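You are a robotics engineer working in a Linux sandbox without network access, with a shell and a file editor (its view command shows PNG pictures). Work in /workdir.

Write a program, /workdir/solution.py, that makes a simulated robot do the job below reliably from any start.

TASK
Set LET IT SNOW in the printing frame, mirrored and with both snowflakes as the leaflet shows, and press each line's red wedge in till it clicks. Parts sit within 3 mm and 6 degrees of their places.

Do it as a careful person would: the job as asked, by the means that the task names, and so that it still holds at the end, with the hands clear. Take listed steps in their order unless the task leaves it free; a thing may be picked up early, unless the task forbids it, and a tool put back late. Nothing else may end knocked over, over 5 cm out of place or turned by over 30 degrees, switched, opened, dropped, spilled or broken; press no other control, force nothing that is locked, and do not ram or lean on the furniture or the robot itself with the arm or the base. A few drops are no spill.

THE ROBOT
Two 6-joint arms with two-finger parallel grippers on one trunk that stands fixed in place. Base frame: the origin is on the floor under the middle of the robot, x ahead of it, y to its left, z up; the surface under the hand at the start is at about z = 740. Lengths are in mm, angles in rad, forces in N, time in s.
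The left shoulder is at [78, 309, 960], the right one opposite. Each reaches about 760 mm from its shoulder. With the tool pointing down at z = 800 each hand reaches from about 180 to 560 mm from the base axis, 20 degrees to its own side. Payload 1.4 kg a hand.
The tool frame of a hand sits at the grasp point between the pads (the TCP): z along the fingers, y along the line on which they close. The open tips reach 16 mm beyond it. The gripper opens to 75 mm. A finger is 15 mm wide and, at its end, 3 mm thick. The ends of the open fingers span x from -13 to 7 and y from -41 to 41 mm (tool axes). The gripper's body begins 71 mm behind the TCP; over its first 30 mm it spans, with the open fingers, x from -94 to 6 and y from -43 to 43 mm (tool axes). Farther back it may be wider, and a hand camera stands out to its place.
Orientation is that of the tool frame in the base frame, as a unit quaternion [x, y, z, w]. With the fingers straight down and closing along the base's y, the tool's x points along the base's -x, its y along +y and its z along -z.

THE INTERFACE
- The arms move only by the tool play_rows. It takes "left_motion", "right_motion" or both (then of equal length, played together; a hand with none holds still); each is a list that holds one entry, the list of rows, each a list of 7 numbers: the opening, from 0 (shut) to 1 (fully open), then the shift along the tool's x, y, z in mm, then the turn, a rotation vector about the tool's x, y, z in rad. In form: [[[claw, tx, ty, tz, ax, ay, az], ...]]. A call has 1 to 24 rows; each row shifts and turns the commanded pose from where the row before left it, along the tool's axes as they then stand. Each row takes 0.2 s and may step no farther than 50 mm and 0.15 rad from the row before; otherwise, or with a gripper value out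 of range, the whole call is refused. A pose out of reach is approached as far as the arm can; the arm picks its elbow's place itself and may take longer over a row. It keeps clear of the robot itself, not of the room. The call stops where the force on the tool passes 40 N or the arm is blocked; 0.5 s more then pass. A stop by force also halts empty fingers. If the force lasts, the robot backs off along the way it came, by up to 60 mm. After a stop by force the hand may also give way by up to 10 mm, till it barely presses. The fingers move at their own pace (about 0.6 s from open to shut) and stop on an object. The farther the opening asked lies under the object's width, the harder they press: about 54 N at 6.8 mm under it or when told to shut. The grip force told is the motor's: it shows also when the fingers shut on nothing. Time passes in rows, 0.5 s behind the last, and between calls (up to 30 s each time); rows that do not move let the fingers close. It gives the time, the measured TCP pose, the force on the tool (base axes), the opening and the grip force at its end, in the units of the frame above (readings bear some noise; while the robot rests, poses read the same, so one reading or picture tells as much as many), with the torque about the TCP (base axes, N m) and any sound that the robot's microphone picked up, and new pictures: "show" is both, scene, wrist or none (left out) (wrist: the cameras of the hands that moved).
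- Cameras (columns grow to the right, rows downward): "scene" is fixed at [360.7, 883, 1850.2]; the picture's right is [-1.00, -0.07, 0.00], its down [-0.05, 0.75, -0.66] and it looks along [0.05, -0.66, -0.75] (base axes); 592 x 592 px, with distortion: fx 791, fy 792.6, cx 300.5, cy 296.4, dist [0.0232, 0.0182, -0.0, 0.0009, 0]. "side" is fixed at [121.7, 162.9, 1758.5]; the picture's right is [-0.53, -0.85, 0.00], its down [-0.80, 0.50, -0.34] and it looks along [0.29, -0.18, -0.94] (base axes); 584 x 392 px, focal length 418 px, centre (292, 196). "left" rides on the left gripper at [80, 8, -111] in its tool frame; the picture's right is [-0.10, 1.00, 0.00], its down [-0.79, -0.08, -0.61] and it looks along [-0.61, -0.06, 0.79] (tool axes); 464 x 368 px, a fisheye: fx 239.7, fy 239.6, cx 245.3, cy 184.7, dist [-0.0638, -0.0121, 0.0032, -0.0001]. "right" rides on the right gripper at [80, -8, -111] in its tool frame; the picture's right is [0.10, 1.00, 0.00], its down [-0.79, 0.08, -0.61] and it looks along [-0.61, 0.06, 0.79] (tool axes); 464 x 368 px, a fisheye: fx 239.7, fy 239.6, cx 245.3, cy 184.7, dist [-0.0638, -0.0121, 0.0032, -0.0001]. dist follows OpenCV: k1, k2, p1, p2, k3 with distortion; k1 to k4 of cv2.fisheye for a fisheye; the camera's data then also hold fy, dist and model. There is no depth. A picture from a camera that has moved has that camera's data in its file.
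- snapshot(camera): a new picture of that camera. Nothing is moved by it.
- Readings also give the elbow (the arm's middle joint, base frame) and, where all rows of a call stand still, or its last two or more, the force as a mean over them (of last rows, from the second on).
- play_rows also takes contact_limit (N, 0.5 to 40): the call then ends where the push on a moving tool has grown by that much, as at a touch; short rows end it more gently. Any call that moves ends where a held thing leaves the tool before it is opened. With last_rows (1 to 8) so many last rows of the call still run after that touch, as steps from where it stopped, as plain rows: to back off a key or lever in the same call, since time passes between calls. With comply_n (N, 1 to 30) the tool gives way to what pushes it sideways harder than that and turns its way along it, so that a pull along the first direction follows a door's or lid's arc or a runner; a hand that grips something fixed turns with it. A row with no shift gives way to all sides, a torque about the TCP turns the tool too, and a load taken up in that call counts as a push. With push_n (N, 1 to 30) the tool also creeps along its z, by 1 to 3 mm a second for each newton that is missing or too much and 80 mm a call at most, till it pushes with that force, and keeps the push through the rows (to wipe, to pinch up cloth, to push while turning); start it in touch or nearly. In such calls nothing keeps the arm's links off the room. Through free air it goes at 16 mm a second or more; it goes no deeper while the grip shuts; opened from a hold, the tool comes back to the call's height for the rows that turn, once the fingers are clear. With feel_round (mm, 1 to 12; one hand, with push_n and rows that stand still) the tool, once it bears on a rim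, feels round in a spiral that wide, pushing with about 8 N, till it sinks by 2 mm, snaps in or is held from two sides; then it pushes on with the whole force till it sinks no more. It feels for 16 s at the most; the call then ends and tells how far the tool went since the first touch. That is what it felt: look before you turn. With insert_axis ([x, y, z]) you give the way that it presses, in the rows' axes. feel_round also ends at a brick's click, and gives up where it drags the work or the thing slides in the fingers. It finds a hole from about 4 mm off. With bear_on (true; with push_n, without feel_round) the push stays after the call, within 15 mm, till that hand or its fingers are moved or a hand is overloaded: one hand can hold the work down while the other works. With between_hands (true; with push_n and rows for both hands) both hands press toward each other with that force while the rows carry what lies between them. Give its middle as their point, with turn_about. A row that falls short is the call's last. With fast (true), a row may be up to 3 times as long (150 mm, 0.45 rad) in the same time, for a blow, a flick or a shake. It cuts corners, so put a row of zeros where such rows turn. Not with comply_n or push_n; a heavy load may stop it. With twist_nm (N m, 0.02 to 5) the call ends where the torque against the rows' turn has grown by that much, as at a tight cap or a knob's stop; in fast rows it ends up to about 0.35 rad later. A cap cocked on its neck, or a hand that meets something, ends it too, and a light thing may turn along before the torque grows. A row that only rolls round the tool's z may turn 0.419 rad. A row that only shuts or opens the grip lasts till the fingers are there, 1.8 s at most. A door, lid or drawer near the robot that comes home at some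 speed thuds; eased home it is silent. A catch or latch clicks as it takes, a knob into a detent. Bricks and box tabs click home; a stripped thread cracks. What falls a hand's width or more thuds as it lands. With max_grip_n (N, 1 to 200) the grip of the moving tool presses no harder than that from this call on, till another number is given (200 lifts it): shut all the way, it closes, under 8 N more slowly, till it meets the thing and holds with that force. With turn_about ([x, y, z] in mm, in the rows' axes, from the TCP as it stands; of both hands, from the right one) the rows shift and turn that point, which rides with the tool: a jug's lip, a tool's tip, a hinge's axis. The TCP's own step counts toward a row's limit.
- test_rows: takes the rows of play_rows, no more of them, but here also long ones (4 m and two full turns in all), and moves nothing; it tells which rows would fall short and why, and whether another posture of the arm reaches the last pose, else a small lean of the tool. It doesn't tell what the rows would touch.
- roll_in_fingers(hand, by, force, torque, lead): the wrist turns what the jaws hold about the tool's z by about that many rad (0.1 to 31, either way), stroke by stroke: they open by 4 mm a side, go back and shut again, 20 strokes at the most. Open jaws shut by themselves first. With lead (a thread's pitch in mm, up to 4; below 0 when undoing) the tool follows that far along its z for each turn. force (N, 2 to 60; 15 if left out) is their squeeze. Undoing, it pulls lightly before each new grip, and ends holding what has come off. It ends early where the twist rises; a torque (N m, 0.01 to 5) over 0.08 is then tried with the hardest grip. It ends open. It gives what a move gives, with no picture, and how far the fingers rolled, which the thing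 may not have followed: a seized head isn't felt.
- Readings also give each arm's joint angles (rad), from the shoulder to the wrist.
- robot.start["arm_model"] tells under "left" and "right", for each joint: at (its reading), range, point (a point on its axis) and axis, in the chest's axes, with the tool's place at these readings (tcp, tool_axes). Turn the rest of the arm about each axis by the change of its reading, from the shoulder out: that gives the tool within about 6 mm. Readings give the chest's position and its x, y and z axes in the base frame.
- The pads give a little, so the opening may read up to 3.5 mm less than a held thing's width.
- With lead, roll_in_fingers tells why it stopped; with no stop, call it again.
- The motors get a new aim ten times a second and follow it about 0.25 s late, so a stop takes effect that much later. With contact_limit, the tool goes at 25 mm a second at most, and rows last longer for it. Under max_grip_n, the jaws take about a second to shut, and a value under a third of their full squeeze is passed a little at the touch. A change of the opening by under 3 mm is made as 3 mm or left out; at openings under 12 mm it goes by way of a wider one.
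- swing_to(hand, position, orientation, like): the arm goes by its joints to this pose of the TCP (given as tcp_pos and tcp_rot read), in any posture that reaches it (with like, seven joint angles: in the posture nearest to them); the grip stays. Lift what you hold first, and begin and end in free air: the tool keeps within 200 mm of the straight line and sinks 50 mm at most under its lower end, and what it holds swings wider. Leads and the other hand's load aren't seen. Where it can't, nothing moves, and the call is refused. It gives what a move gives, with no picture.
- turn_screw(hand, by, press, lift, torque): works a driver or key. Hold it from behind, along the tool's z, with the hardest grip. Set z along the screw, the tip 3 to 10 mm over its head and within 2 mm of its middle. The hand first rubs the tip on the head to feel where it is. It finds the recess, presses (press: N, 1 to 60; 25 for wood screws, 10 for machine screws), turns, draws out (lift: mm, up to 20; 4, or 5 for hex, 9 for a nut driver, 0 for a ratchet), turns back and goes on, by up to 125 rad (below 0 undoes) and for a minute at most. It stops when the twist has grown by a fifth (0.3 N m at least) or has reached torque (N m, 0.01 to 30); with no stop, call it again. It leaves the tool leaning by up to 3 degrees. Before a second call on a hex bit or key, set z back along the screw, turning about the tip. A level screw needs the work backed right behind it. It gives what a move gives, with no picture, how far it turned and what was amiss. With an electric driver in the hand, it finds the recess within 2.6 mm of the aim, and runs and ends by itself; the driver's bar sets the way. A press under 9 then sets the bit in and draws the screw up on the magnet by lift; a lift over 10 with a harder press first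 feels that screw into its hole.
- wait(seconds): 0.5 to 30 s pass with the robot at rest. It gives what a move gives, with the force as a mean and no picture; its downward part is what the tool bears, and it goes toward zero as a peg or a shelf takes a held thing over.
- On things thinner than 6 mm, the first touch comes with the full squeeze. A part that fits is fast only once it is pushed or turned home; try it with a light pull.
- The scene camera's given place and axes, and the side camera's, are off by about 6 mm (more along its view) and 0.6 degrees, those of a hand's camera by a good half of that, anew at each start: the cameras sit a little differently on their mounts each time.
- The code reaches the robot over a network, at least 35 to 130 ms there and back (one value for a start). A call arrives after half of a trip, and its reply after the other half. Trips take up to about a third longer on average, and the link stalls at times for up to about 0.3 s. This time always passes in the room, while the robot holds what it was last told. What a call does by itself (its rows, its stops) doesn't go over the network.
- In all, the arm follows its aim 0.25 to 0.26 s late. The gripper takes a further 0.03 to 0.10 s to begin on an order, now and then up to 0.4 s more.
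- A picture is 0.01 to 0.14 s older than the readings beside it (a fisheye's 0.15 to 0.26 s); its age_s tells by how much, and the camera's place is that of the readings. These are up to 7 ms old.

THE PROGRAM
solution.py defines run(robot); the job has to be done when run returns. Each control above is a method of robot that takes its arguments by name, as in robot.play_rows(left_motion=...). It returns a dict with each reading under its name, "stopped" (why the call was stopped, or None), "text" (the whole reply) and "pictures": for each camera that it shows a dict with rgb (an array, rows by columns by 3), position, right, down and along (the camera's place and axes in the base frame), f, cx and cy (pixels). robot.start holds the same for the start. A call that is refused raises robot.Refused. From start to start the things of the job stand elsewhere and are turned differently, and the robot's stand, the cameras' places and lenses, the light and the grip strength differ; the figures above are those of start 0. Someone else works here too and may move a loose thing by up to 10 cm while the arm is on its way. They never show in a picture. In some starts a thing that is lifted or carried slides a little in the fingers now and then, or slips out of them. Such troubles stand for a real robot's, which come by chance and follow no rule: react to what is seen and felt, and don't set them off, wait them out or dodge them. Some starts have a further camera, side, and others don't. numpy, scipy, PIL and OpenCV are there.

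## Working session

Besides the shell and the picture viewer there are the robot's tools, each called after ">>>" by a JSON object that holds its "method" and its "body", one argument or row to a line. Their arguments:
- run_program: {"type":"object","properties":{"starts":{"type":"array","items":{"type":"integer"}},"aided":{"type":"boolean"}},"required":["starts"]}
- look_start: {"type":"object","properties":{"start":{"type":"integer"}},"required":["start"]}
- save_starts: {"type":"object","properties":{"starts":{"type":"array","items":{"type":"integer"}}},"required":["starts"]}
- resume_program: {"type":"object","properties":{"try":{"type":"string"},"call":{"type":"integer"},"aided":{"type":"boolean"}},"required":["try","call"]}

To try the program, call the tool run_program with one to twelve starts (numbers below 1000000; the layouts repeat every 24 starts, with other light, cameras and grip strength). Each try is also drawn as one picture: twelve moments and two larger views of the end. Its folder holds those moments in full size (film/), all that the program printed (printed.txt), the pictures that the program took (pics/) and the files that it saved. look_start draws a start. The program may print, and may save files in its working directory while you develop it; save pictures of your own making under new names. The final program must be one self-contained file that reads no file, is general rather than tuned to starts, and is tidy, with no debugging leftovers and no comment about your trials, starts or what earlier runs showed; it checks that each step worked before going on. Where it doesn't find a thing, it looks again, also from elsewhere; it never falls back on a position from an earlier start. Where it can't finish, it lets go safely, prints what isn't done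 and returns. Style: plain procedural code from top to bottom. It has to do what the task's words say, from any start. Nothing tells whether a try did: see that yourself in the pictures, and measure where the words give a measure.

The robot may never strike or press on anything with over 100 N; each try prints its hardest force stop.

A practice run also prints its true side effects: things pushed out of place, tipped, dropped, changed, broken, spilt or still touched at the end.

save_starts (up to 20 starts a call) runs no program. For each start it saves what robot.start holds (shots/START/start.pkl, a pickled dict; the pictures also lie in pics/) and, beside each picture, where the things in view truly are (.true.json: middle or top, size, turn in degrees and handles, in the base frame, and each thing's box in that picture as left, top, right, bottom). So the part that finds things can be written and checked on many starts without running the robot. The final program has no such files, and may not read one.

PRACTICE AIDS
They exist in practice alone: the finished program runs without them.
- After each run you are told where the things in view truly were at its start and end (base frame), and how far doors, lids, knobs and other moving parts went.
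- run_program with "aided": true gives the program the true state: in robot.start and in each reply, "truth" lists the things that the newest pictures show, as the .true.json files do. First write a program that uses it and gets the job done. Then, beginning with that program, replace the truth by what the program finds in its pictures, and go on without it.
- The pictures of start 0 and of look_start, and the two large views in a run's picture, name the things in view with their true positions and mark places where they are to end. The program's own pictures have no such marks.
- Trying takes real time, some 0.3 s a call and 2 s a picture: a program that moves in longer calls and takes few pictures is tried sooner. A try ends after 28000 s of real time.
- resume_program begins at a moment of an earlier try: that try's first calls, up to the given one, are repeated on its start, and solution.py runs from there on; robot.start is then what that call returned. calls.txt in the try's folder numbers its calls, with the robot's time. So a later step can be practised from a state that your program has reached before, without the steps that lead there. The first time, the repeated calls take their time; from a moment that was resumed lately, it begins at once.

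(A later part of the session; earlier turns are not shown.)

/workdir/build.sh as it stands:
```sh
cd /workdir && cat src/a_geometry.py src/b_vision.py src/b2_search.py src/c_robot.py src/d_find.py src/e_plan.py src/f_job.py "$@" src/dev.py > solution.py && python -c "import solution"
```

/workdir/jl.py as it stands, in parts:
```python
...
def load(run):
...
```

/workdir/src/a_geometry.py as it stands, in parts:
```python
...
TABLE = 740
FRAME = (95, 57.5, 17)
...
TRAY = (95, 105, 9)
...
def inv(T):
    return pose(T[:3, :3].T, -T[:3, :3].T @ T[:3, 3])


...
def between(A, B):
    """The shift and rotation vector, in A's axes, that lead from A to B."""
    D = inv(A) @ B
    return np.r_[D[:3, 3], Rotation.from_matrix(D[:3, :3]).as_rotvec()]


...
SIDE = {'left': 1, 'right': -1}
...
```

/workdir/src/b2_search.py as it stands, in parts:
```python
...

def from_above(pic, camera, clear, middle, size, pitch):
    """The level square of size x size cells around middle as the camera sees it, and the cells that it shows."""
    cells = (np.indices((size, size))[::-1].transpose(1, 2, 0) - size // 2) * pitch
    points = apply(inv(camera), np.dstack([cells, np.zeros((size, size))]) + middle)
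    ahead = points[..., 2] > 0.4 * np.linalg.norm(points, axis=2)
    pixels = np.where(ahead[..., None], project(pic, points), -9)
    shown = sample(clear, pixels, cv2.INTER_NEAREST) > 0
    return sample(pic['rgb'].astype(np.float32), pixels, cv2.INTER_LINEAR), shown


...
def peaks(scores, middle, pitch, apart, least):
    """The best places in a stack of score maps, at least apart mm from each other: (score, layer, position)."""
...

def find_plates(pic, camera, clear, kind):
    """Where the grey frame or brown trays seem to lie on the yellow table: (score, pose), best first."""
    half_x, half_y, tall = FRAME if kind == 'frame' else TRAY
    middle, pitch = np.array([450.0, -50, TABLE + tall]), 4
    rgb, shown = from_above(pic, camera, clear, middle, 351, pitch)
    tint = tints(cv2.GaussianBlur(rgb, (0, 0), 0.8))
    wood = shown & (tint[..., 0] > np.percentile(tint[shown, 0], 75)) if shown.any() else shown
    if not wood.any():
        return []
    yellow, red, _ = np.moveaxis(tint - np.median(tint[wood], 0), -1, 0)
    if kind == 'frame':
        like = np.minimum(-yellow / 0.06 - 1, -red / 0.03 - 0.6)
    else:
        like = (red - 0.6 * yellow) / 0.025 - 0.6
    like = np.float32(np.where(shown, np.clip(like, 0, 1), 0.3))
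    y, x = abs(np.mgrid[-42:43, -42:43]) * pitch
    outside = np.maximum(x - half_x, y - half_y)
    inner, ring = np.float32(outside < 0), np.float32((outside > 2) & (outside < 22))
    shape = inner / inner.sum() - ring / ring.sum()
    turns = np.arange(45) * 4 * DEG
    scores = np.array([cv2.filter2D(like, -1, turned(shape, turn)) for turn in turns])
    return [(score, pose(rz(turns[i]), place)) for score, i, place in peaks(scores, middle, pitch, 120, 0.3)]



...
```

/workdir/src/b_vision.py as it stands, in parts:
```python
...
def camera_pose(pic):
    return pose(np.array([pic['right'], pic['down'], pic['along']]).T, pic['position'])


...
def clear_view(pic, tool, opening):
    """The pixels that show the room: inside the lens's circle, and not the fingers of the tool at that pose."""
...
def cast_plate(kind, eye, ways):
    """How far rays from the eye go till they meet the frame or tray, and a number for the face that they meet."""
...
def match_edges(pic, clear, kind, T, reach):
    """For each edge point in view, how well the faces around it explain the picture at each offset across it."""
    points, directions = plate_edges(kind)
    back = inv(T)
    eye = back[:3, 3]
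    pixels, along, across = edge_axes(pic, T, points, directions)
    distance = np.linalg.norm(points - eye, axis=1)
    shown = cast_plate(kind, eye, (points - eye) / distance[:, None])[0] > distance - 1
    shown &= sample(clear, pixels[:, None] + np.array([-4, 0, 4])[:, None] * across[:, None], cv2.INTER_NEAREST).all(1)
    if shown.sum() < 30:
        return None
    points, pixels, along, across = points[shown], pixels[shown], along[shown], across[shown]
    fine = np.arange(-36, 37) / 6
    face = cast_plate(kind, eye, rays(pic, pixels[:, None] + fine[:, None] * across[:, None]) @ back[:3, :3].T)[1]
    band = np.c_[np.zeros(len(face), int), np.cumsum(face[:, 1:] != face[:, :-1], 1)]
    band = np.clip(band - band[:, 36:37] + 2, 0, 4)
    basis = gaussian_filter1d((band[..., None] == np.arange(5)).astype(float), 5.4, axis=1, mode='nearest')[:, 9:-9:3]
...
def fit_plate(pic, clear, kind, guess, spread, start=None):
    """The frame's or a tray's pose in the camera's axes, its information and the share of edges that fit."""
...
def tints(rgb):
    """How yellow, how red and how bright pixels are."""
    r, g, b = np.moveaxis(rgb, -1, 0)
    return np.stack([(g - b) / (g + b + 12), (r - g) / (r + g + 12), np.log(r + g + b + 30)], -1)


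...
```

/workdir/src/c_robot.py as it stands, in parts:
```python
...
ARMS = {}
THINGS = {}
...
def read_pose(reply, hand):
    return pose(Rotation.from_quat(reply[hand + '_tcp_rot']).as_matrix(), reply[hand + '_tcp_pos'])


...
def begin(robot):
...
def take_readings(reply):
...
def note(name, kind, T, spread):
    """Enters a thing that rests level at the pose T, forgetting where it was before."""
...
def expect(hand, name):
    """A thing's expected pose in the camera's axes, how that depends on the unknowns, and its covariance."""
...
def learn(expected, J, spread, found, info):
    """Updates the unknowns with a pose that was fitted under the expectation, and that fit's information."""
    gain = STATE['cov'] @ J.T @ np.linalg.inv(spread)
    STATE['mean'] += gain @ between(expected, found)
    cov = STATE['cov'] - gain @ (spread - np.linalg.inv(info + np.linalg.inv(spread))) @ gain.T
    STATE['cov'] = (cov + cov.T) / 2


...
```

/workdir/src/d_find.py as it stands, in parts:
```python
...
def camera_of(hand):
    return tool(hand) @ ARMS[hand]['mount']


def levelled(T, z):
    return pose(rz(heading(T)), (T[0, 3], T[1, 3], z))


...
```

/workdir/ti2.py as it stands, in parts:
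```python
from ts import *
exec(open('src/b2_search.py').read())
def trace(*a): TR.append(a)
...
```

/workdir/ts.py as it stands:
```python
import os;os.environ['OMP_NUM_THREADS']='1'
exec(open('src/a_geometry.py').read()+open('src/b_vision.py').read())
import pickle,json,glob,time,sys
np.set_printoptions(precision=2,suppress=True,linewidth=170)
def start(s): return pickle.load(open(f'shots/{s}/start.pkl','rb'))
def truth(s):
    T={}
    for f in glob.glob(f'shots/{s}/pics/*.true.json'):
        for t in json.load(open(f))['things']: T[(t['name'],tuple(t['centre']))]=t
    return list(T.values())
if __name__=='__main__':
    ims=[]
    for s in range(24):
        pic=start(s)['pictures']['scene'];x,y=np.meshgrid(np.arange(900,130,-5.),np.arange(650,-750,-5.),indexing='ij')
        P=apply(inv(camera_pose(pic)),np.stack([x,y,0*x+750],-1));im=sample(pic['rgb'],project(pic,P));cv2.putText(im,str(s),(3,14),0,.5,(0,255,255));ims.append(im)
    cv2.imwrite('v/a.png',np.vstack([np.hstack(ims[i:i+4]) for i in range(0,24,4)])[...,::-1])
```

```bash
cd /workdir; d=$(ls -d runs/0* | tail -1); echo $d; grep -E "=====|---|insert|RETRY|STOP|REPLY|SLID|UNSEEN|Trace|Error" $d/trace.txt | cut -c1-130 | head -120
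```

```text
runs/014_start0
[54] ===== pick L L5 left 5.4
[67] --- deliver 2.3 1 [587.05  62.7  774.74]
[70] insert L over -9 entry -6.0 tilt 40 [-0.45  0.85  1.34  0.28  0.23  0.49]
[82] ===== pick E E13 left 4.2
[91] --- deliver 2.1 1 [571.45  62.09 774.59]
[94] insert E over -1.8 entry -6.0 tilt 27 [-0.43  0.94  1.07  0.64  0.11  0.5 ]
[106] ===== pick T T2 right 5.9
[118] --- deliver 5.6 0 [ 402.5  -108.7   767.93]
[127] ===== pick T T2 left 2.9
[137] --- deliver 1.4 1 [555.24  61.77 776.12]
[140] insert T over -1.5 entry -6.3 tilt 27 [-0.45  0.87  1.2   0.6   0.12  0.52]
[152] ===== pick _ _16 left 2.6
[162] --- deliver 1.2 1 [536.21  60.62 776.15]
[166] insert _ over -2.8 entry -6.4 tilt 27 [-0.47  0.81  1.31  0.55  0.12  0.53]
[183] ===== pick I I18 left 2.3
[196] --- deliver 1.0 1 [525.64  59.88 775.09]
[199] insert I over -0.7 entry -6.3 tilt 19 [-0.45  0.89  1.15  0.76  0.05  0.53]
[211] ===== pick T T9 right 4.3
[222] --- deliver 2.2 -1 [511.38  58.98 775.01]
[225] insert T over -1.6 entry -6.2 tilt 34 [ 0.71  0.9   1.17  0.51 -0.25 -0.61]
[238] ===== pick # #11 left 1.8
[252] ===== pick # #8 right 4.0
[263] --- deliver 1.8 -1 [492.03  57.81 774.96]
[266] insert # over -2.9 entry -2.1 tilt 34 [ 0.72  0.86  1.26  0.46 -0.26 -0.63]
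[275] REPLY None ['heard: snap']
[280] ===== pick * *15 left 6.3
[292] --- deliver 3.7 1 [603.51  16.66 773.95]
[296] insert * over -9 entry -6.0 tilt 40 [-0.52  1.01  1.02  0.44  0.27  0.53]
[309] ===== pick S S7 right 5.8
[321] --- deliver 3.1 -1 [582.86  15.6  774.58]
[324] insert S over -1.7 entry -6.1 tilt 40 [ 0.58  0.99  1.09  0.4  -0.22 -0.49]
[336] RETRY
[338] --- deliver 3.5 -1 [589.48  15.43 774.58]
[341] insert S over -1.7 entry -6.1 tilt 40 [ 0.57  1.02  1.01  0.44 -0.22 -0.49]
[348] RETRY
[350] --- deliver 3.6 -1 [591.41  14.61 774.58]
[353] insert S over -1.7 entry -6.1 tilt 40 [ 0.57  1.01  1.03  0.43 -0.22 -0.48]
[366] ===== pick N N12 left 5.1
[380] --- deliver 3.0 1 [574.84  13.61 775.06]
[384] insert N over -1.5 entry -14.9 tilt 34 [-0.55  0.94  1.11  0.53  0.22  0.57]
[391] RETRY
[393] --- deliver 3.0 1 [574.78  13.93 775.06]
[396] insert N over -1.5 entry -14.9 tilt 34 [-0.54  0.94  1.11  0.53  0.23  0.58]
[408] RETRY
[410] --- deliver 3.0 1 [574.73  14.03 775.06]
[413] insert N over -1.5 entry -14.9 tilt 34 [-0.54  0.93  1.12  0.52  0.22  0.58]
[425] ===== pick O O3 right 4.5
[438] --- deliver 2.4 -1 [555.93  13.12 774.92]
[442] insert O over -1.1 entry -15.7 tilt 35 [ 0.59  0.89  1.19  0.46 -0.19 -0.52]
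[449] RETRY
[451] --- deliver 2.4 -1 [556.01  13.28 774.92]
[454] insert O over -1.1 entry -15.7 tilt 35 [ 0.6   0.9   1.18  0.47 -0.2  -0.52]
[461] RETRY
[463] --- deliver 2.4 -1 [556.09  13.39 774.92]
[466] insert O over -1.1 entry -15.7 tilt 35 [ 0.6   0.91  1.18  0.47 -0.2  -0.52]
[473] RETRY
[475] --- deliver 2.4 -1 [556.11  13.48 774.92]
[478] insert O over -1.1 entry -15.7 tilt 35 [ 0.6   0.9   1.19  0.46 -0.2  -0.52]
[485] RETRY
[487] --- deliver 2.4 -1 [556.15  13.51 774.92]
[490] insert O over -1.1 entry -15.7 tilt 35 [ 0.6   0.9   1.19  0.46 -0.2  -0.53]
[497] RETRY
[499] --- deliver 2.4 -1 [556.15  13.56 774.92]
[502] insert O over -1.1 entry -15.7 tilt 35 [ 0.6   0.9   1.2   0.45 -0.19 -0.52]
[511] RETRY
[513] --- deliver 2.4 -1 [556.16  13.61 774.92]
[516] insert O over -1.1 entry -15.7 tilt 35 [ 0.6   0.9   1.19  0.47 -0.19 -0.52]
[526] RETRY
[528] --- deliver 2.4 -1 [556.19  13.68 774.92]
[531] insert O over -1.1 entry -15.7 tilt 35 [ 0.6   0.91  1.18  0.46 -0.19 -0.52]
[541] RETRY
[543] --- deliver 2.4 -1 [556.2   13.65 774.92]
[546] insert O over -1.1 entry -15.7 tilt 35 [ 0.59  0.9   1.19  0.46 -0.19 -0.52]
[556] RETRY
[558] --- deliver 2.4 -1 [556.2   13.67 774.92]
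[561] insert O over -1.1 entry -15.7 tilt 35 [ 0.6   0.9   1.2   0.46 -0.2  -0.53]
[573] RETRY
[575] --- deliver 2.4 -1 [556.21  13.68 774.92]
[578] insert O over -1.1 entry -15.7 tilt 35 [ 0.6   0.91  1.18  0.46 -0.19 -0.52]
[589] RETRY
[591] --- deliver 2.4 -1 [556.21  13.68 774.92]
[594] insert O over -1.1 entry -15.7 tilt 35 [ 0.6   0.91  1.18  0.46 -0.2  -0.52]
[603] RETRY
[605] --- deliver 2.4 -1 [556.2   13.64 774.92]
[608] insert O over -1.1 entry -15.7 tilt 35 [ 0.59  0.91  1.19  0.46 -0.19 -0.52]
[622] RETRY
[624] --- deliver 2.4 -1 [556.21  13.65 774.92]
[627] insert O over -1.1 entry -15.7 tilt 35 [ 0.59  0.9   1.19  0.46 -0.2  -0.52]
[636] RETRY
[638] --- deliver 2.4 -1 [556.22  13.68 774.92]
[641] insert O over -1.1 entry -15.7 tilt 35 [ 0.6   0.91  1.19  0.46 -0.19 -0.52]
[648] RETRY
[650] --- deliver 2.4 -1 [556.22  13.68 774.92]
[653] insert O over -1.1 entry -15.7 tilt 35 [ 0.59  0.9   1.19  0.46 -0.19 -0.52]
[660] RETRY
[662] --- deliver 2.4 -1 [556.23  13.7  774.92]
[665] insert O over -1.1 entry -15.7 tilt 35 [ 0.6   0.91  1.19  0.46 -0.2  -0.52]
[672] RETRY
[674] --- deliver 2.4 -1 [556.25  13.71 774.92]
[677] insert O over -1.1 entry -15.7 tilt 35 [ 0.6   0.9   1.19  0.46 -0.2  -0.52]
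[684] RETRY
[686] --- deliver 2.4 -1 [556.27  13.7  774.92]
[689] insert O over -1.1 entry -15.7 tilt 35 [ 0.59  0.9   1.19  0.46 -0.19 -0.52]
[696] RETRY
[698] --- deliver 2.4 -1 [556.27  13.72 774.92]
[701] insert O over -1.1 entry -15.7 tilt 35 [ 0.59  0.91  1.18  0.47 -0.19 -0.52]
[708] RETRY
[710] --- deliver 2.4 -1 [556.25  13.68 774.92]
[713] insert O over -1.1 entry -15.7 tilt 35 [ 0.6   0.9   1.2   0.46 -0.19 -0.52]
[721] RETRY
[723] --- deliver 2.4 -1 [556.25  13.68 774.92]
[726] insert O over -1.1 entry -15.7 tilt 35 [ 0.6   0.91  1.2   0.45 -0.19 -0.52]
[733] RETRY
[735] --- deliver 2.4 -1 [556.26  13.69 774.92]
[738] insert O over -1.1 entry -15.7 tilt 35 [ 0.6   0.91  1.18  0.46 -0.19 -0.52]
[745] RETRY
```

```bash
cd /workdir; d=runs/014_start0; awk -F'[][]' '$2>=321 && $2<=366' $d/trace.txt | cut -c1-150; echo; awk -F'[][]' '$2>=384 && $2<=393' $d/trace.txt | cut -c1-150; echo;  awk -F'[][]' '$2>=413 && $2<=425' $d/trace.txt | cut -c1-150; echo; awk -F'[][]' '$2>=436 && $2<=451' $d/trace.txt | cut -c1-150
```

```text
[321] --- deliver 3.1 -1 [582.86  15.6  774.58]
[324] find frame [(0.85)] ((104.2), ([10.56, -0.42, -0.16,  0.12, -0.  , -0.36]))
[324] plate frame ((0.84), (0.1), ([ 0.1 ,  0.01, -0.13,  0.07,  0.01,  0.01]))
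[324] insert S over -1.7 entry -6.1 tilt 40 [ 0.58  0.99  1.09  0.4  -0.22 -0.49]
[324] part S7 0.87 (0.05, (2.1), ([ 0.33,  0.14,  0.25,  0.69, -0.44, -0.08]))
[326] plate frame ((0.8), (21.9), ([-5.24,  0.77, -0.43, -0.14,  0.09,  0.1 ]))
[333] plate frame ((0.8), (3.4), ([-1.64,  0.09, -0.89,  0.07,  0.37,  0.05]))
[333] part S7 0.82 (0.1, (2.5), ([-2.73,  0.1 , -0.61,  0.61,  0.28,  0.13]))
[333] edge [-2.06  6.01 23.07] [ 7.78 -1.8  -0.14] F [-2.79  1.55  3.1 ]
[334] plate frame ((0.81), (1.4), ([-0.31, -0.01,  0.02,  0.05,  0.09, -0.01]))
[334] part S7 0.83 (0.11, (2.5), ([-2.83,  0.07, -0.64,  0.53,  0.24,  0.31]))
[334] edge [-1.82  6.02 23.11] [ 7.75 -1.85 -0.13] F [-2.79  1.55  3.1 ]
[335] plate frame ((0.78), (1.0), ([-0.24, -0.  ,  0.01,  0.03,  0.05, -0.01]))
[335] part S7 0.82 (0.11, (1.8), ([-2.79,  0.07, -0.63,  0.45,  0.27,  0.09]))
[335] edge [-1.64  6.03 23.12] [ 7.74 -1.87 -0.13] F [-2.79  1.55  3.1 ]
[336] plate frame ((0.81), (0.8), ([-0.21, -0.01,  0.01,  0.02,  0.05, -0.01]))
[336] part S7 0.82 (0.11, (3.8), ([-2.3 ,  0.12, -0.46,  0.88,  0.29,  0.09]))
[336] edge [-1.49  6.03 23.13] [ 7.73 -1.89 -0.12] F [-2.79  1.55  3.1 ]
[336] RETRY
[338] --- deliver 3.5 -1 [589.48  15.43 774.58]
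[341] find frame [(0.86)] ((60.2), ([ 7.27, -1.66,  0.75,  0.07, -0.24, -0.05]))
[341] plate frame ((0.84), (0.5), ([ 0.17,  0.  ,  0.76,  0.07, -0.21,  0.  ]))
[341] insert S over -1.7 entry -6.1 tilt 40 [ 0.57  1.02  1.01  0.44 -0.22 -0.49]
[341] part S7 0.87 (0.06, (6.7), ([ 1.6 ,  0.07,  0.61,  1.09, -0.66,  0.62]))
[343] plate frame ((0.78), (12.1), ([-3.58,  0.6 , -0.2 , -0.03,  0.15, -0.05]))
[345] plate frame ((0.77), (22.1), ([-4.24,  1.86, -0.72, -0.04,  0.22,  0.22]))
[345] part S7 0.83 (0.09, (4.0), ([-4.06,  0.14, -1.01,  0.64, -0.09,  0.31]))
[345] edge [-0.34  5.69 23.7 ] [ 8.4  -0.97 -0.14] F [ 3.52 -2.11  0.7 ]
[346] plate frame ((0.78), (1.0), ([-0.22, -0.04,  0.1 ,  0.01, -0.  , -0.04]))
[346] part S7 0.83 (0.09, (4.9), ([-4.15,  0.18, -1.03,  0.5 , -0.07,  0.67]))
[346] edge [-0.17  5.72 23.66] [ 8.39 -0.97 -0.12] F [ 3.52 -2.11  0.7 ]
[347] plate frame ((0.77), (0.9), ([-0.21, -0.03,  0.03,  0.  ,  0.01, -0.03]))
[347] part S7 0.83 (0.09, (3.7), ([-4.18,  0.12, -1.04,  0.52,  0.04,  0.34]))
[347] edge [-0.02  5.74 23.65] [ 8.39 -0.98 -0.11] F [ 3.52 -2.11  0.7 ]
[348] plate frame ((0.8), (0.7), ([-0.17, -0.04,  0.01, -0.  , -0.01, -0.02]))
[348] part S7 0.83 (0.09, (4.3), ([-4.05,  0.16, -1.01,  0.63, -0.  ,  0.41]))
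[348] edge [ 0.09  5.76 23.64] [ 8.39 -0.97 -0.1 ] F [ 3.52 -2.11  0.7 ]
[348] RETRY
[350] --- deliver 3.6 -1 [591.41  14.61 774.58]
[353] find frame [(0.83)] ((40.2), ([ 5.53, -0.46, -0.45,  0.1 , -0.13, -0.08]))
[353] plate frame ((0.84), (10.5), ([ 3.58, -0.45, -0.3 ,  0.09, -0.46, -0.13]))
[353] insert S over -1.7 entry -6.1 tilt 40 [ 0.57  1.01  1.03  0.43 -0.22 -0.48]
[353] part S7 0.86 (0.06, (6.9), ([ 1.58,  0.02,  0.62,  1.1 , -0.65,  0.66]))
[355] plate frame ((0.81), (11.7), ([-2.45, -0.97, -0.11, -0.15,  0.36, -0.05]))
[358] plate frame ((0.77), (5.4), ([-1.82,  0.83, -0.09, -0.05,  0.14,  0.07]))
[358] part S7 0.77 (0.06, (2.4), ([-1.37,  0.02, -0.18,  0.69,  0.01,  0.25]))
[358] edge [-5.91  4.72 15.  ] [ 7.87 -0.37  0.02] F [ 1.25 -0.93  0.2 ]
[359] edge [-8.08  4.39  8.49] [7.92 0.36 0.13] F [ 1.15 -0.84  2.5 ]
[361] plate frame ((0.68), (1.2), ([-1.35,  0.21, -1.44, -0.23,  0.18,  0.1 ]))
[361] edge [-9.6   0.42  0.43] [1.27 1.25 0.19] F [ 5.14 -2.32  2.5 ]
[362] edge [-4.08 -1.63  2.41] [-0.46  0.71  0.18] F [4.6  0.05 1.2 ]
[366] plate frame ((0.79), (3.6), ([ 2.83, -1.01,  0.53,  0.15, -0.21, -0.17]))
[366] part S7 0.76 (0.2, (7.2), ([ 4.79, -0.29,  0.33,  1.54, -0.8 , -0.67]))
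[366] ===== pick N N12 left 5.1

[384] find frame [(0.82)] ((4.7), ([ 3.42,  1.41,  0.09, -0.03,  0.01,  0.47]))
[384] plate frame ((0.83), (2.4), ([ 2.6 ,  1.42,  0.19, -0.07, -0.14,  0.46]))
[384] insert N over -1.5 entry -14.9 tilt 34 [-0.55  0.94  1.11  0.53  0.22  0.57]
[384] part N12 0.9 (0.03, (3.8), ([ 1.3 , -0.04,  0.44, -0.02,  0.1 ,  0.94]))
[386] plate frame ((0.76), (4.3), ([-1.91, -0.66, -0.03,  0.01,  0.23, -0.12]))
[388] plate frame ((0.71), (4.9), ([-0.52,  1.61, -0.13,  0.08,  0.11,  0.2 ]))
[388] part N12 0.87 (0.05, (0.8), ([ 1.78, -0.2 ,  0.66,  0.  ,  0.14,  0.25]))
[388] edge [-13.86   5.8   15.45] [ 8.18 -0.22 -0.07] F [-0.21 -0.09 -0.1 ]
[389] edge [-15.91   4.59   7.65] [7.85 0.34 0.02] F [-1.97  0.51  3.8 ]
[391] plate frame ((0.64), (4.5), ([-2.05,  0.96, -0.72,  0.17,  0.17,  0.16]))
[391] RETRY
[393] --- deliver 3.0 1 [574.78  13.93 775.06]

[413] find frame [(0.83)] ((9.2), ([ 2.53, -0.28, -0.24,  0.02, -0.01, -0.13]))
[413] plate frame ((0.83), (1.7), ([ 1.44, -0.24, -0.12, -0.01, -0.19, -0.08]))
[413] insert N over -1.5 entry -14.9 tilt 34 [-0.54  0.93  1.12  0.52  0.22  0.58]
[413] part N12 0.9 (0.04, (1.0), ([ 1.13,  0.11,  0.36, -0.13,  0.21,  0.42]))
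[415] plate frame ((0.73), (3.9), ([-1.06,  1.13, -0.33,  0.05,  0.29,  0.14]))
[417] plate frame ((0.74), (2.3), ([-0.45, -0.93,  0.26, -0.07, -0.02, -0.  ]))
[417] part N12 0.87 (0.05, (1.0), ([ 1.5 , -0.18,  0.54,  0.07,  0.16, -0.36]))
[417] edge [-15.14   3.37  14.03] [7.96 0.01 0.02] F [ 1.1  -0.06 -0.5 ]
[418] edge [-17.1    2.94   7.39] [ 7.78  0.6  -0.05] F [ 1.56 -0.69  1.6 ]
[420] plate frame ((0.66), (4.2), ([-1.84,  1.14, -0.89,  0.25,  0.15,  0.13]))
[420] edge [-16.65   0.06   0.09] [ 0.29  0.85 -0.14] F [0.43 0.58 3.5 ]
[421] edge [-2.83 -1.45  4.13] [-1.06 -0.01  0.1 ] F [ 3.17 -0.58  0.6 ]
[425] plate frame ((0.83), (1.8), ([ 1.92, -0.39,  0.89, -0.08, -0.3 ,  0.04]))
[425] part N12 0.82 (0.16, (5.9), ([ 6.83,  0.01, -0.24,  0.49,  0.3 , -0.1 ]))
[425] ===== pick O O3 right 4.5

[436] part O3 0.68 (0.08, (1.2), ([-0.56,  0.43, -0.62,  0.23, -0.75, -0.26]))
[436] pick off [-1.12  0.93 -0.13 -0.15  0.66  0.1 ]
[437] width 23.0 [-1.06  0.   -0.08  0.    0.66  0.  ]
[438] --- deliver 2.4 -1 [555.93  13.12 774.92]
[442] find frame [(0.83)] ((2.1), ([ 1.38,  1.45,  0.05,  0.16, -0.13,  0.12]))
[442] plate frame ((0.83), (1.4), ([ 1.01,  1.45,  0.11,  0.15, -0.18,  0.11]))
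[442] insert O over -1.1 entry -15.7 tilt 35 [ 0.59  0.89  1.19  0.46 -0.19 -0.52]
[442] part O3 0.88 (0.05, (0.2), ([ 0.25, -0.11,  0.18, -0.03,  0.23,  0.17]))
[444] plate frame ((0.8), (2.8), ([-1.38, -0.12, -0.11, -0.07,  0.13, -0.02]))
[446] plate frame ((0.73), (3.9), ([ 1.44, -0.15,  0.17, -0.01, -0.1 , -0.07]))
[446] part O3 0.83 (0.05, (0.1), ([-0.12,  0.01,  0.32,  0.08,  0.01,  0.15]))
[446] edge [-16.84   4.5   16.77] [ 8.24 -0.08  0.16] F [-0.73  0.46 -0.5 ]
[447] edge [-20.27   4.22   7.67] [7.81 0.72 0.16] F [ 1.1  -1.74  2.6 ]
[449] plate frame ((0.63), (8.5), ([ 1.73,  0.34, -0.74, -0.04, -0.04,  0.08]))
[449] RETRY
[451] --- deliver 2.4 -1 [556.01  13.28 774.92]
```

```bash
cd /workdir; cat ov.py; cat view.py
```

```text
from ts import *
# ov.py run zoom cols ids : overlays of the last plate fit and the part fits made at these call numbers
run,z,cols=sys.argv[1],float(sys.argv[2]),int(sys.argv[3]);a=sys.argv[4:];box=(20,0,464,260)
if a[0]=='near': box=(150,60,340,220);a=a[1:]
C=pickle.load(open(f'runs/{run}/log.pkl','rb'))[2];ims=[]
for n in map(int,a):
    cs=[c for c in C if c['n']==n];pic=cs[0]['pic'];im=pic['rgb'][box[1]:box[3],box[0]:box[2]].astype(float)
    im=cv2.resize((255*np.clip(im/np.percentile(im,99),0,1)**.75).astype(np.uint8),None,fx=z,fy=z,interpolation=cv2.INTER_CUBIC)
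    def dots(T,P,col):
        for p in (project(pic,apply(T,P))-box[:2]+.5)*z-.5: cv2.circle(im,tuple(int(round(v)) for v in p),0,col,-1)
    for c in [c for c in cs if c['what']=='plate'][-1:]:
        if c['fit']: dots(c['fit'][0],plate_edges(c['kind'])[0],(0,255,0))
    for c in cs:
        if c['what']!='plate':
            P=along_lines([rectangle(0,WIDTH[c['kind']]/2,12,0)],1.5)[0];dots(c['guess'],P,(255,0,255))
            if c['fit']: dots(c['fit'][0],P,(0,255,255))
    cv2.putText(im,str(n),(3,16),0,.55,(255,255,0),1);ims.append(im)
ims+=[ims[0]*0]*(-len(ims)%cols)
cv2.imwrite('v/a.png',np.vstack([np.hstack(ims[i:i+cols]) for i in range(0,len(ims),cols)])[...,::-1])
import sys,pickle,cv2,numpy as np
# view.py run zoom cols [full] i j k ...   (numbers as in trace.txt: the picture of the last call before that mark)
d,z,cols=sys.argv[1],float(sys.argv[2]),int(sys.argv[3]);a=sys.argv[4:];box=(170,85,320,215)
if a[0]=='full': box=(0,0,464,260);a=a[1:]
if a[0]=='wide': box=(120,40,370,230);a=a[1:]
st,L=pickle.load(open(f'runs/{d}/log.pkl','rb'))[:2];ims=[];ids=[]
for s in a:
    if '-' in s: lo,hi=map(int,s.split('-'));ids+=[i for i in range(lo,min(hi,len(L))+1) if L[i-1][2].get('pictures')]
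    else: ids.append(int(s))
for i in ids:
    j=i
    while not L[j-1][2].get('pictures'): j-=1
    c,p=list(L[j-1][2]['pictures'].items())[0];im=p['rgb'][box[1]:box[3],box[0]:box[2]].astype(float)
    im=(255*np.clip(im/np.percentile(im,99),0,1)**.75).astype(np.uint8);im=cv2.resize(im,None,fx=z,fy=z,interpolation=cv2.INTER_CUBIC)
    cv2.putText(im,f'{j} {c[0]}',(3,16),0,.55,(255,255,0),1);ims.append(im)
ims+=[ims[0]*0]*(-len(ims)%cols)
cv2.imwrite('v/a.png',np.vstack([np.hstack(ims[i:i+cols]) for i in range(0,len(ims),cols)])[...,::-1])
```

```bash
cd /workdir; python ov.py 014_start0 1.5 2 324 333 366 425 446 449
```

```text
(no output)
```

View /workdir/v/a.png

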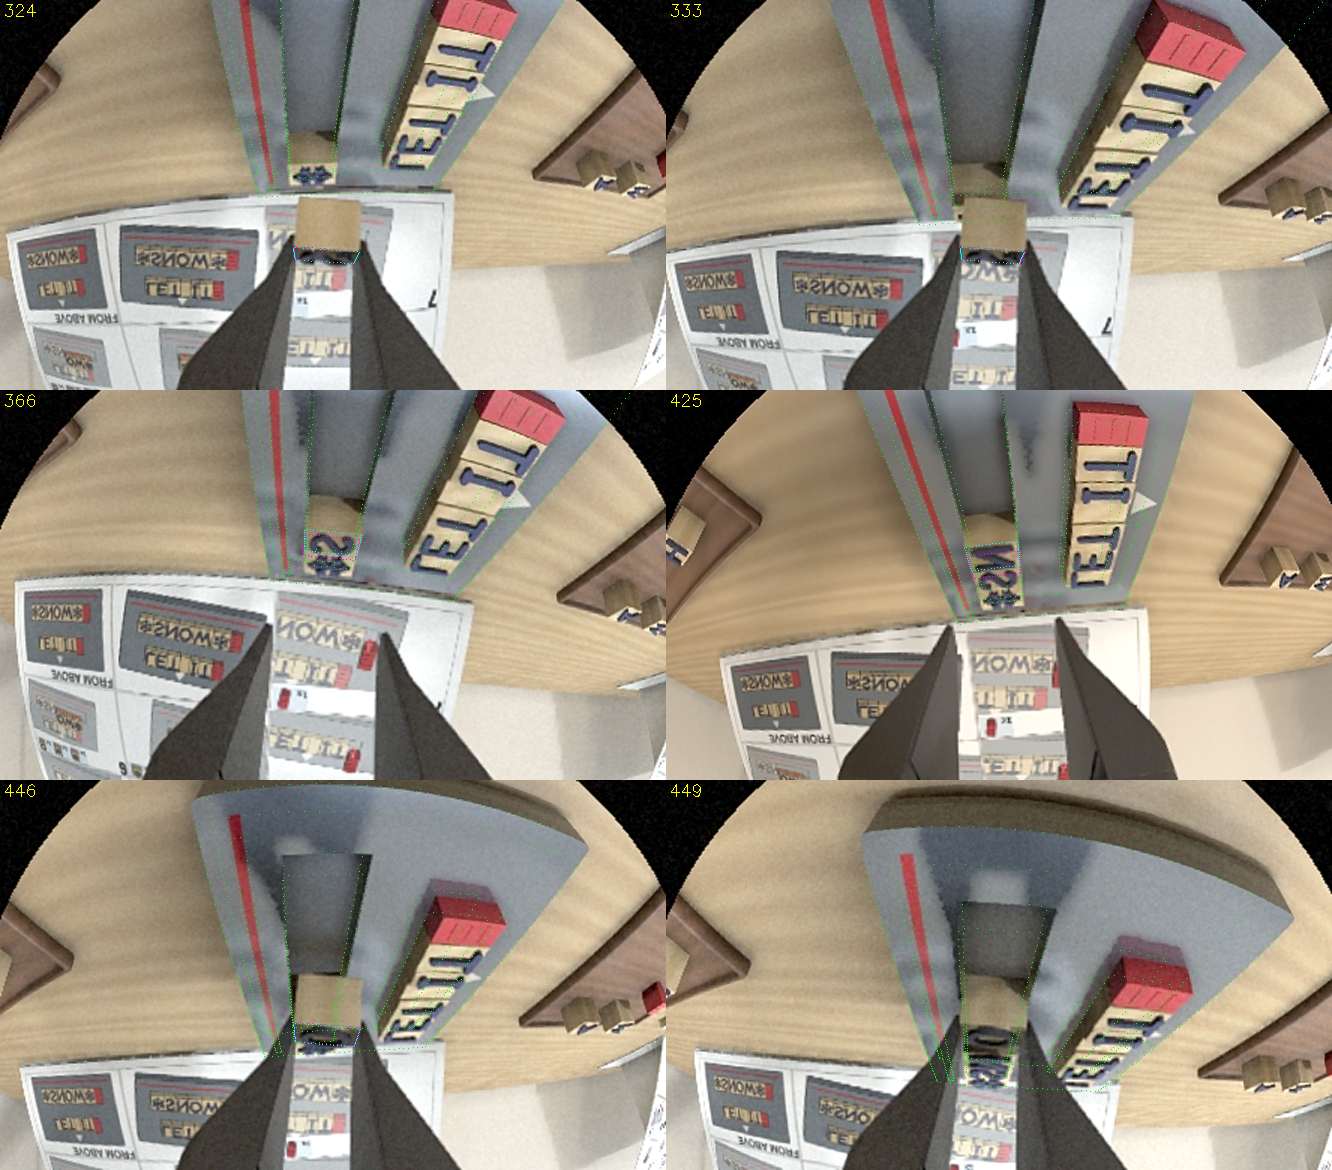

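```bash
cd /workdir; python - <<'E'
def sub(path, a, b):
    s=open(path).read(); assert s.count(a)==1, (path, a, s.count(a)); open(path,'w').write(s.replace(a,b))
sub('src/b_vision.py', """    shown = cast_plate(kind, eye, (points - eye) / distance[:, None])[0] > distance - 1
""", """    ways = (points - eye) / distance[:, None]
    shown = cast_plate(kind, eye, ways)[0] > distance - 1
    if kind == 'frame':
        # Seen from low down, the far outline is easily taken for the edge of something behind it.
        shown &= (ways[:, 2] < -GRAZE) | (abs(points + 0.1 * ways)[:, :2] < FRAME[:2]).all(1) | (points[:, 2] < 0)
""")
E
cat > er.py <<'E'
import os;os.environ['OMP_NUM_THREADS']='1'
import sys,pickle,time
exec(''.join(open(f'src/{f}.py').read() for f in ('a_geometry','b_vision','b2_search','c_robot','d_find')))
np.set_printoptions(precision=1,suppress=True,linewidth=170)
def trace(*a): pass
UNITS=1
GRAZE=float(sys.argv[2]);lo,hi=int(sys.argv[3]),int(sys.argv[4])
st,L,C=pickle.load(open(f'runs/{sys.argv[1]}/log.pkl','rb'))
class R: start=st
begin(R)
for c in C:
    if 'mount' in c:
        h=[k for k in L[c['n']-1][2]['pictures']][0];ARMS[h]['mount']=c['mount']
seen=set();out=[]
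for i,(n,kw,r) in enumerate(L[:hi]):
    if n in('play_rows','swing_to'): take_readings(r)
    cs=[c for c in C if c['n']==i+1 and c['what']=='plate' and c['kind']=='frame' and c['fit']]
    if not cs: continue
    c=cs[-1];h=kw['camera'];pic=c['pic'];clear=np.unpackbits(c['clear'])[:368*464].reshape(368,464)
    if 'frame' not in THINGS: note('frame','frame',levelled(camera_of(h)@c['fit'][0],757),(60,.5))
    e,J,S=expect(h,'frame')
    fit=fit_plate(pic,clear,'frame',e,S,None if h in seen and i>60 else c['fit'][0]);seen.add(h)
    if fit is None: print(i+1,'none');continue
    learn(e,J,S,*fit[:2])
    if i>=lo: out.append(f"{i+1}{h[0]}:{between(e,fit[0])[0]:.1f}/{between(c['fit'][0],fit[0])[0]:.1f}/{np.sqrt(np.linalg.inv(fit[1]+np.linalg.inv(S))[0,0]):.1f}/{fit[2]:.2f}")
print(' '.join(out))
E
(python er.py 014_start0 0 270 470 > v/p1.txt & python er.py 014_start0 0.7 270 470 > v/p2.txt; wait); cat v/p1.txt; echo; cat v/p2.txt
```

```text
273r:-1.3/0.0/0.2/0.79 280r:0.7/0.0/0.1/0.86 296l:-0.3/0.0/0.2/0.80 298l:-0.3/0.0/0.2/0.76 301l:0.4/0.0/0.3/0.76 304l:-2.4/0.0/0.2/0.72 309l:1.2/0.0/0.3/0.78 324r:6.4/-4.1/0.4/0.83 326r:-0.7/-0.7/0.2/0.80 333r:-2.5/-3.1/0.4/0.79 334r:-0.8/-3.6/0.3/0.80 335r:-0.3/-3.6/0.3/0.76 336r:-0.3/-3.7/0.2/0.79 341r:7.5/-4.4/0.3/0.84 343r:-0.7/-3.3/0.3/0.78 345r:-0.3/-0.7/0.2/0.77 346r:-0.3/-1.0/0.2/0.78 347r:-0.3/-1.0/0.2/0.77 348r:-0.2/-1.0/0.2/0.81 353r:5.0/-1.8/0.3/0.84 355r:-0.1/-0.5/0.2/0.81 358r:-1.5/-1.2/0.4/0.76 361r:-1.8/-3.6/0.6/0.67 366r:4.9/-2.1/0.4/0.79 384l:-0.8/-11.8/0.2/0.82 386l:-0.5/-10.0/0.2/0.76 388l:0.8/-8.5/0.2/0.73 391l:-0.1/-6.8/0.1/0.73 396l:-1.1/-11.6/0.2/0.80 398l:0.1/-9.6/0.2/0.76 403l:0.8/-8.4/0.2/0.72 405l:0.1/-8.1/0.1/0.76 408l:-0.2/-6.7/0.1/0.71 413l:-1.0/-11.3/0.2/0.82 415l:0.7/-8.9/0.2/0.74 417l:-0.4/-9.0/0.1/0.76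 420l:-0.1/-6.9/0.1/0.75 425l:6.0/-3.6/0.4/0.83 442r:-1.1/-8.7/0.2/0.87 444r:-0.0/-6.9/0.2/0.84 446r:-0.3/-8.6/0.1/0.81 449r:-2.3/-11.5/0.1/0.65 454r:0.1/-8.7/0.2/0.87 456r:-0.4/-7.4/0.1/0.85 458r:-0.4/-9.1/0.1/0.78 461r:-1.6/-11.4/0.1/0.62 466r:0.2/-8.6/0.2/0.86 468r:-0.6/-7.3/0.1/0.85 470r:-0.8/-8.7/0.1/0.78

273r:-2.0/-1.2/0.3/0.77 280r:1.1/-0.8/0.2/0.85 296l:-0.0/0.1/0.3/0.84 298l:-0.4/-0.0/0.3/0.81 301l:-0.0/-0.4/0.4/0.73 304l:-2.4/-0.2/0.2/0.68 309l:1.6/0.1/0.3/0.80 324r:0.7/-10.2/0.4/0.87 326r:-0.9/-5.5/0.4/0.79 333r:-1.1/-6.1/0.3/0.78 334r:-0.0/-5.8/0.2/0.80 335r:-0.0/-5.6/0.2/0.77 336r:-0.0/-5.5/0.2/0.80 341r:2.2/-11.4/0.3/0.89 343r:-0.3/-8.2/0.4/0.79 345r:-0.9/-5.5/0.4/0.76 346r:-0.0/-5.4/0.3/0.77 347r:-0.0/-5.2/0.3/0.76 348r:-0.0/-5.1/0.2/0.79 353r:0.6/-9.5/0.4/0.88 355r:0.5/-6.3/0.2/0.82 358r:-1.1/-5.6/0.2/0.77 361r:-0.6/-7.1/0.2/0.66 366r:1.3/-9.4/0.3/0.80 384l:-0.4/-11.7/0.2/0.83 386l:-0.5/-9.9/0.2/0.77 388l:0.7/-8.6/0.2/0.70 391l:0.0/-6.8/0.1/0.68 396l:-0.8/-11.5/0.2/0.81 398l:-0.0/-9.7/0.2/0.75 403l:0.8/-8.5/0.2/0.69 405l:0.1/-8.2/0.2/0.73 408l:-0.0/-6.7/0.2/0.66 413l:-0.8/-11.2/0.2/0.83 415l:0.6/-9.1/0.2/0.73 417l:-0.4/-9.1/0.2/0.73 420l:0.0/-6.9/0.1/0.70 425l:-0.4/-10.1/0.2/0.85 442r:0.1/-9.0/0.3/0.89 444r:0.9/-7.1/0.2/0.85 446r:0.2/-8.6/0.1/0.80 449r:-0.6/-11.7/0.1/0.60 454r:0.7/-8.8/0.2/0.89 456r:-0.1/-7.4/0.2/0.86 458r:-0.1/-9.0/0.1/0.76 461r:-0.2/-11.6/0.1/0.58 466r:0.8/-8.6/0.2/0.88 468r:-0.3/-7.3/0.2/0.85 470r:-0.6/-8.6/0.1/0.77
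```

```bash
cd /workdir; d=runs/014_start0; awk -F'[][]' '$2>=238 && $2<=252' $d/trace.txt | cut -c1-170; grep -E "pick off|width" $d/trace.txt | cut -c1-90 | awk '{printf "%s | ", $0} NR%2==0 {print ""}'; python - <<'E'
import pickle,numpy as np
W=pickle.load(open('/workdir/runs/014_start0/wall.pkl','rb'));L=pickle.load(open('/workdir/runs/014_start0/log.pkl','rb'))[1]
rows=[len(list(kw.values())[0][0]) for n,kw,r in L if n=='play_rows'];t=[w[1] for w in W if w[0]=='play_rows']
print(np.polyfit(rows,t,1),np.mean(rows),len(rows), W[54], W[425])
E
```

```text
[238] plate frame ((0.87), (1.0), ([ 0.61,  0.27,  1.11,  0.15, -0.21,  0.06]))
[238] part T9 0.75 (0.08, (3.2), ([-1.83, -0.25,  0.46, -0.08,  1.05, -0.09]))
[238] ===== pick # #11 left 1.8
[243] part #11 0.1 None
[246] find tray 2 [(0.83)] ((4.1), ([ 2.64,  1.25, -0.43, -2.78, -0.72,  0.03]))
[246] plate tray 2 ((0.83), (4.2), ([ 2.57,  1.24, -0.48, -2.81, -0.75,  0.04]))
[246] part W14 0.76 (0.09, (0.3), ([-0.78,  0.3 ,  1.03,  0.81, -0.43,  0.19]))
[246] part *15 0.79 (0.1, (1.4), ([ 0.21,  0.45, -0.14, -1.23, -0.11, -0.11]))
[246] part A17 0.8 (0.11, (2.1), ([-1.95, -4.83,  5.  ,  0.  , -0.32,  0.56]))
[246] ident [543.12 292.97 745.94] [('#', 0.02, 0.88, 97, (1.0)), ('#', 0.02, 0.88, 97, (1.0))]
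[246] part #19 0.88 (0.02, (2.7), ([-0.14, -1.36, -1.74, -0.34, -3.25,  0.24]))
[246] ident [428.46 359.94 748.9 ] []
[246] ident [535.74 367.69 747.24] []
[249] find tray 2 [(0.81)] ((1.4), ([-1.18,  2.23,  3.85, -0.37, -0.29,  0.06]))
[249] plate tray 2 ((0.81), (1.4), ([-1.15,  2.23,  3.92, -0.32, -0.25,  0.04]))
[249] part N12 0.81 (0.05, (0.7), ([-0.07, -0.02, -0.44,  0.41, -0.79,  0.35]))
[249] part *15 0.79 (0.09, (0.7), ([ 0.17,  0.6 ,  0.24, -0.47,  0.52, -0.01]))
[249] part A17 0.83 (0.07, (0.4), ([-0.23, -2.16,  2.22, -0.35, -0.34,  0.09]))
[249] part #19 0.88 (0.02, (4.3), ([ 0.11,  0.17,  0.35, -0.83, -0.15, -1.51]))
[249] ident [478.48 365.12 742.9 ] []
[252] find tray 2 [(0.85)] ((2.8), ([ 0.66,  0.13,  0.46, -0.98, -2.35,  0.14]))
[252] plate tray 2 ((0.84), (2.8), ([ 0.66,  0.13,  0.45, -0.97, -2.36,  0.14]))
[252] part N12 0.81 (0.05, (0.6), ([ 0.49,  0.77,  1.56, -0.22,  0.39, -0.29]))
[252] part *15 0.79 (0.12, (1.1), ([ 0.19,  0.31,  0.58, -0.06,  0.23,  0.46]))
[252] part #19 0.89 (0.02, (0.8), ([ 0.09,  0.26,  0.47, -1.22,  0.27, -0.36]))
[252] ident [609.77 200.34 741.84] []
[252] ===== pick # #8 right 4.0
[59] pick off [  0.66  -1.46 -21.55  -0.06   0.02  -0.41] | [65] pick off [ 0.72 -0.09 -0.3  -0.3  -0.07 -0.51] | 
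[66] width 23.0 [ 0.71  0.   -0.3   0.   -0.07  0.  ] | [87] pick off [  0.85  -0.55 -19.43   0.34  -0.15   0.06] | 
[89] pick off [-0.06  0.38  0.61  0.19  0.08 -0.11] | [90] width 23.0 [-0.05  0.    0.61  0.    0.08  0.  ] | 
[113] pick off [  0.07   3.25 -20.31   0.49  -0.15  -0.15] | [116] pick off [-0.59 -0.77  0.07 -0.33  0.11  0.3 ] | 
[117] width 23.0 [-0.57  0.    0.07  0.    0.11  0.  ] | [133] pick off [  0.34   0.57 -18.64   0.07  -0.14  -0.45] | 
[135] pick off [-0.63  1.04 -0.94 -0.01  0.25  0.37] | [136] width 23.0 [-0.61  0.   -0.94  0.    0.26  0.  ] | 
[158] pick off [  0.2   -0.1  -18.15   0.04   0.26   0.01] | [160] pick off [ 0.59 -0.97 -0.42  0.32 -0.14 -0.46] | 
[161] width 22.8 [-0.58  0.   -0.42  0.    0.14 -0.  ] | [188] pick off [ -0.27   0.25 -20.91   0.09   0.4   -0.42] | 
[194] pick off [ 0.1  -0.25  0.17 -0.09 -0.15  0.03] | [195] width 23.0 [ 0.09  0.    0.18  0.   -0.15  0.  ] | 
[218] pick off [  0.12   2.75 -18.92   0.31  -0.18  -0.23] | [220] pick off [-0.36  1.46 -0.11  0.2   0.01  0.06] | 
[221] width 23.0 [-0.36  0.   -0.11  0.    0.01  0.  ] | [259] pick off [  0.36   0.47 -18.84  -0.03   0.05  -0.16] | 
[261] pick off [ 0.93 -0.14  0.44 -0.09  0.04 -0.04] | [262] width 23.0 [-0.93  0.    0.43 -0.   -0.04 -0.  ] | 
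[288] pick off [ -0.33  -0.89 -21.72  -0.42   0.22   0.08] | [290] pick off [ 0.31 -0.59  0.51 -0.14 -0.18 -0.1 ] | 
[291] width 23.0 [-0.29  0.    0.5   0.    0.18 -0.  ] | [317] pick off [  0.93   1.31 -18.45  -0.01  -0.35  -0.26] | 
[319] pick off [-0.28 -1.5  -0.14 -0.3  -0.06 -0.24] | [320] width 23.0 [ 0.29  0.   -0.14  0.    0.06  0.  ] | 
[374] pick off [  2.01  -2.21 -20.54  -0.39  -0.07  -0.22] | [376] pick off [-0.56 -3.01 -0.03 -0.75 -0.11 -0.07] | 
[378] pick off [-0.51  0.07 -0.14 -0.09 -0.14 -0.01] | [379] width 23.0 [ 0.52 -0.   -0.14  0.    0.14 -0.  ] | 
[433] pick off [  0.78  -0.26 -18.76  -0.75   0.22   0.18] | [436] pick off [-1.12  0.93 -0.13 -0.15  0.66  0.1 ] | 
[437] width 23.0 [-1.06  0.   -0.08  0.    0.66  0.  ] | [0.15450802 0.77351447] 8.242222222222223 450 ('test_rows', 0.35231995582580566, None, 48.313543321) ('play_rows', 2.543776512145996, 715.3, 84.352893982)
```

```bash
cd /workdir; python - <<'E'
def sub(path, a, b):
    s=open(path).read(); assert s.count(a)==1, (path, a, s.count(a)); open(path,'w').write(s.replace(a,b))
sub('src/b_vision.py', "-GRAZE", "-0.7")
sub('src/b2_search.py', '''def find_plates(pic, camera, clear, kind):
    """Where the grey frame or brown trays seem to lie on the yellow table: (score, pose), best first."""
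    half_x, half_y, tall = FRAME if kind == 'frame' else TRAY
    middle, pitch = np.array([450.0, -50, TABLE + tall]), 4
    rgb, shown = from_above(pic, camera, clear, middle, 351, pitch)
    tint = tints(cv2.GaussianBlur(rgb, (0, 0), 0.8))
    wood = shown & (tint[..., 0] > np.percentile(tint[shown, 0], 75)) if shown.any() else shown
    if not wood.any():
        return []
    yellow, red, _ = np.moveaxis(tint - np.median(tint[wood], 0), -1, 0)
    if kind == 'frame':
''', '''def table_map(pic, camera, clear, z):
    """How much more yellow and red than the table's wood the map's cells look at a height, and which are shown."""
    rgb, shown = from_above(pic, camera, clear, MAP + [0, 0, z], CELLS, CELL)
    tint = tints(cv2.GaussianBlur(rgb, (0, 0), 0.8))
    if shown.any():
        tint -= np.median(tint[shown & (tint[..., 0] >= np.percentile(tint[shown, 0], 75))], 0)
    return tint[..., 0], tint[..., 1], shown


def bare_table(views):
    """The map's cells at which some picture shows nothing but the table."""
    bare = np.zeros((CELLS, CELLS), np.uint8)
    for view in views:
        yellow, red, shown = table_map(*view, 0)
        wood = shown & (abs(yellow) < 0.07) & (abs(red - 0.6 * yellow) < 0.022)
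        bare |= cv2.morphologyEx(cv2.medianBlur(np.uint8(wood), 5), cv2.MORPH_OPEN, np.ones((7, 7), np.uint8))
    return bare > 0


def find_plates(pic, camera, clear, kind):
    """Where the grey frame or brown trays seem to lie on the yellow table: (score, pose), best first."""
    half_x, half_y, tall = FRAME if kind == 'frame' else TRAY
    yellow, red, shown = table_map(pic, camera, clear, tall)
    if kind == 'frame':
''')
sub('src/b2_search.py', "abs(np.mgrid[-42:43, -42:43]) * pitch", "abs(np.mgrid[-42:43, -42:43]) * CELL")
sub('src/b2_search.py', "peaks(scores, middle, pitch, 120, 0.3)]\n\n", "peaks(scores, MAP + [0, 0, tall], CELL, 120, 0.3)]\n")
sub('src/b2_search.py', "def from_above(", """# The map of the table: its middle, its cells along each side and their size.
MAP, CELLS, CELL = np.array([450.0, -50, TABLE]), 351, 4


def from_above(""")
E
cat > tb.py <<'E'
import os;os.environ['OMP_NUM_THREADS']='1'
import sys,pickle,time
exec(''.join(open(f'src/{f}.py').read() for f in ('a_geometry','b_vision','b2_search','c_robot','d_find')))
ims=[]
for run in sys.argv[1:]:
    st,L=pickle.load(open(f'runs/{run}/log.pkl','rb'))[:2];V=[]
    for n,kw,r in L[:17]:
        for k,p in r.get('pictures',{}).items():
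            if k in SIDE: V.append((p,camera_pose(p),clear_view(p,inv(camera_pose(p))@read_pose(r,k),75)))
            else: V.append((p,camera_pose(p),np.ones(p['rgb'].shape[:2],np.uint8)));S=V[-1] if k=='scene' else S
    im=from_above(*S,MAP,CELLS,CELL)[0];im=np.clip(im/np.percentile(im,99),0,1)**.7*255
    out=[]
    for sel in (V,[v for v in V if v[0].get('model')!='fisheye']):
        b=bare_table(sel);o=im.copy();o[b]=o[b]*.6+[0,100,0];out.append(o.transpose(1,0,2)[::-1,::-1])
    ims.append(np.vstack(out));print(len(V))
cv2.imwrite('v/a.png',np.hstack(ims)[...,::-1])
E
python tb.py 012_start4 012_start12 013_start2 014_start0
```

```text
Traceback (most recent call last):
  File "/workdir/tb.py", line 9, in <module>
    if k in SIDE: V.append((p,camera_pose(p),clear_view(p,inv(camera_pose(p))@read_pose(r,k),75)))
                                                                              ~~~~~~~~~^^^^^
  File "<string>", line 711, in read_pose
KeyError: 'left_tcp_rot'
```

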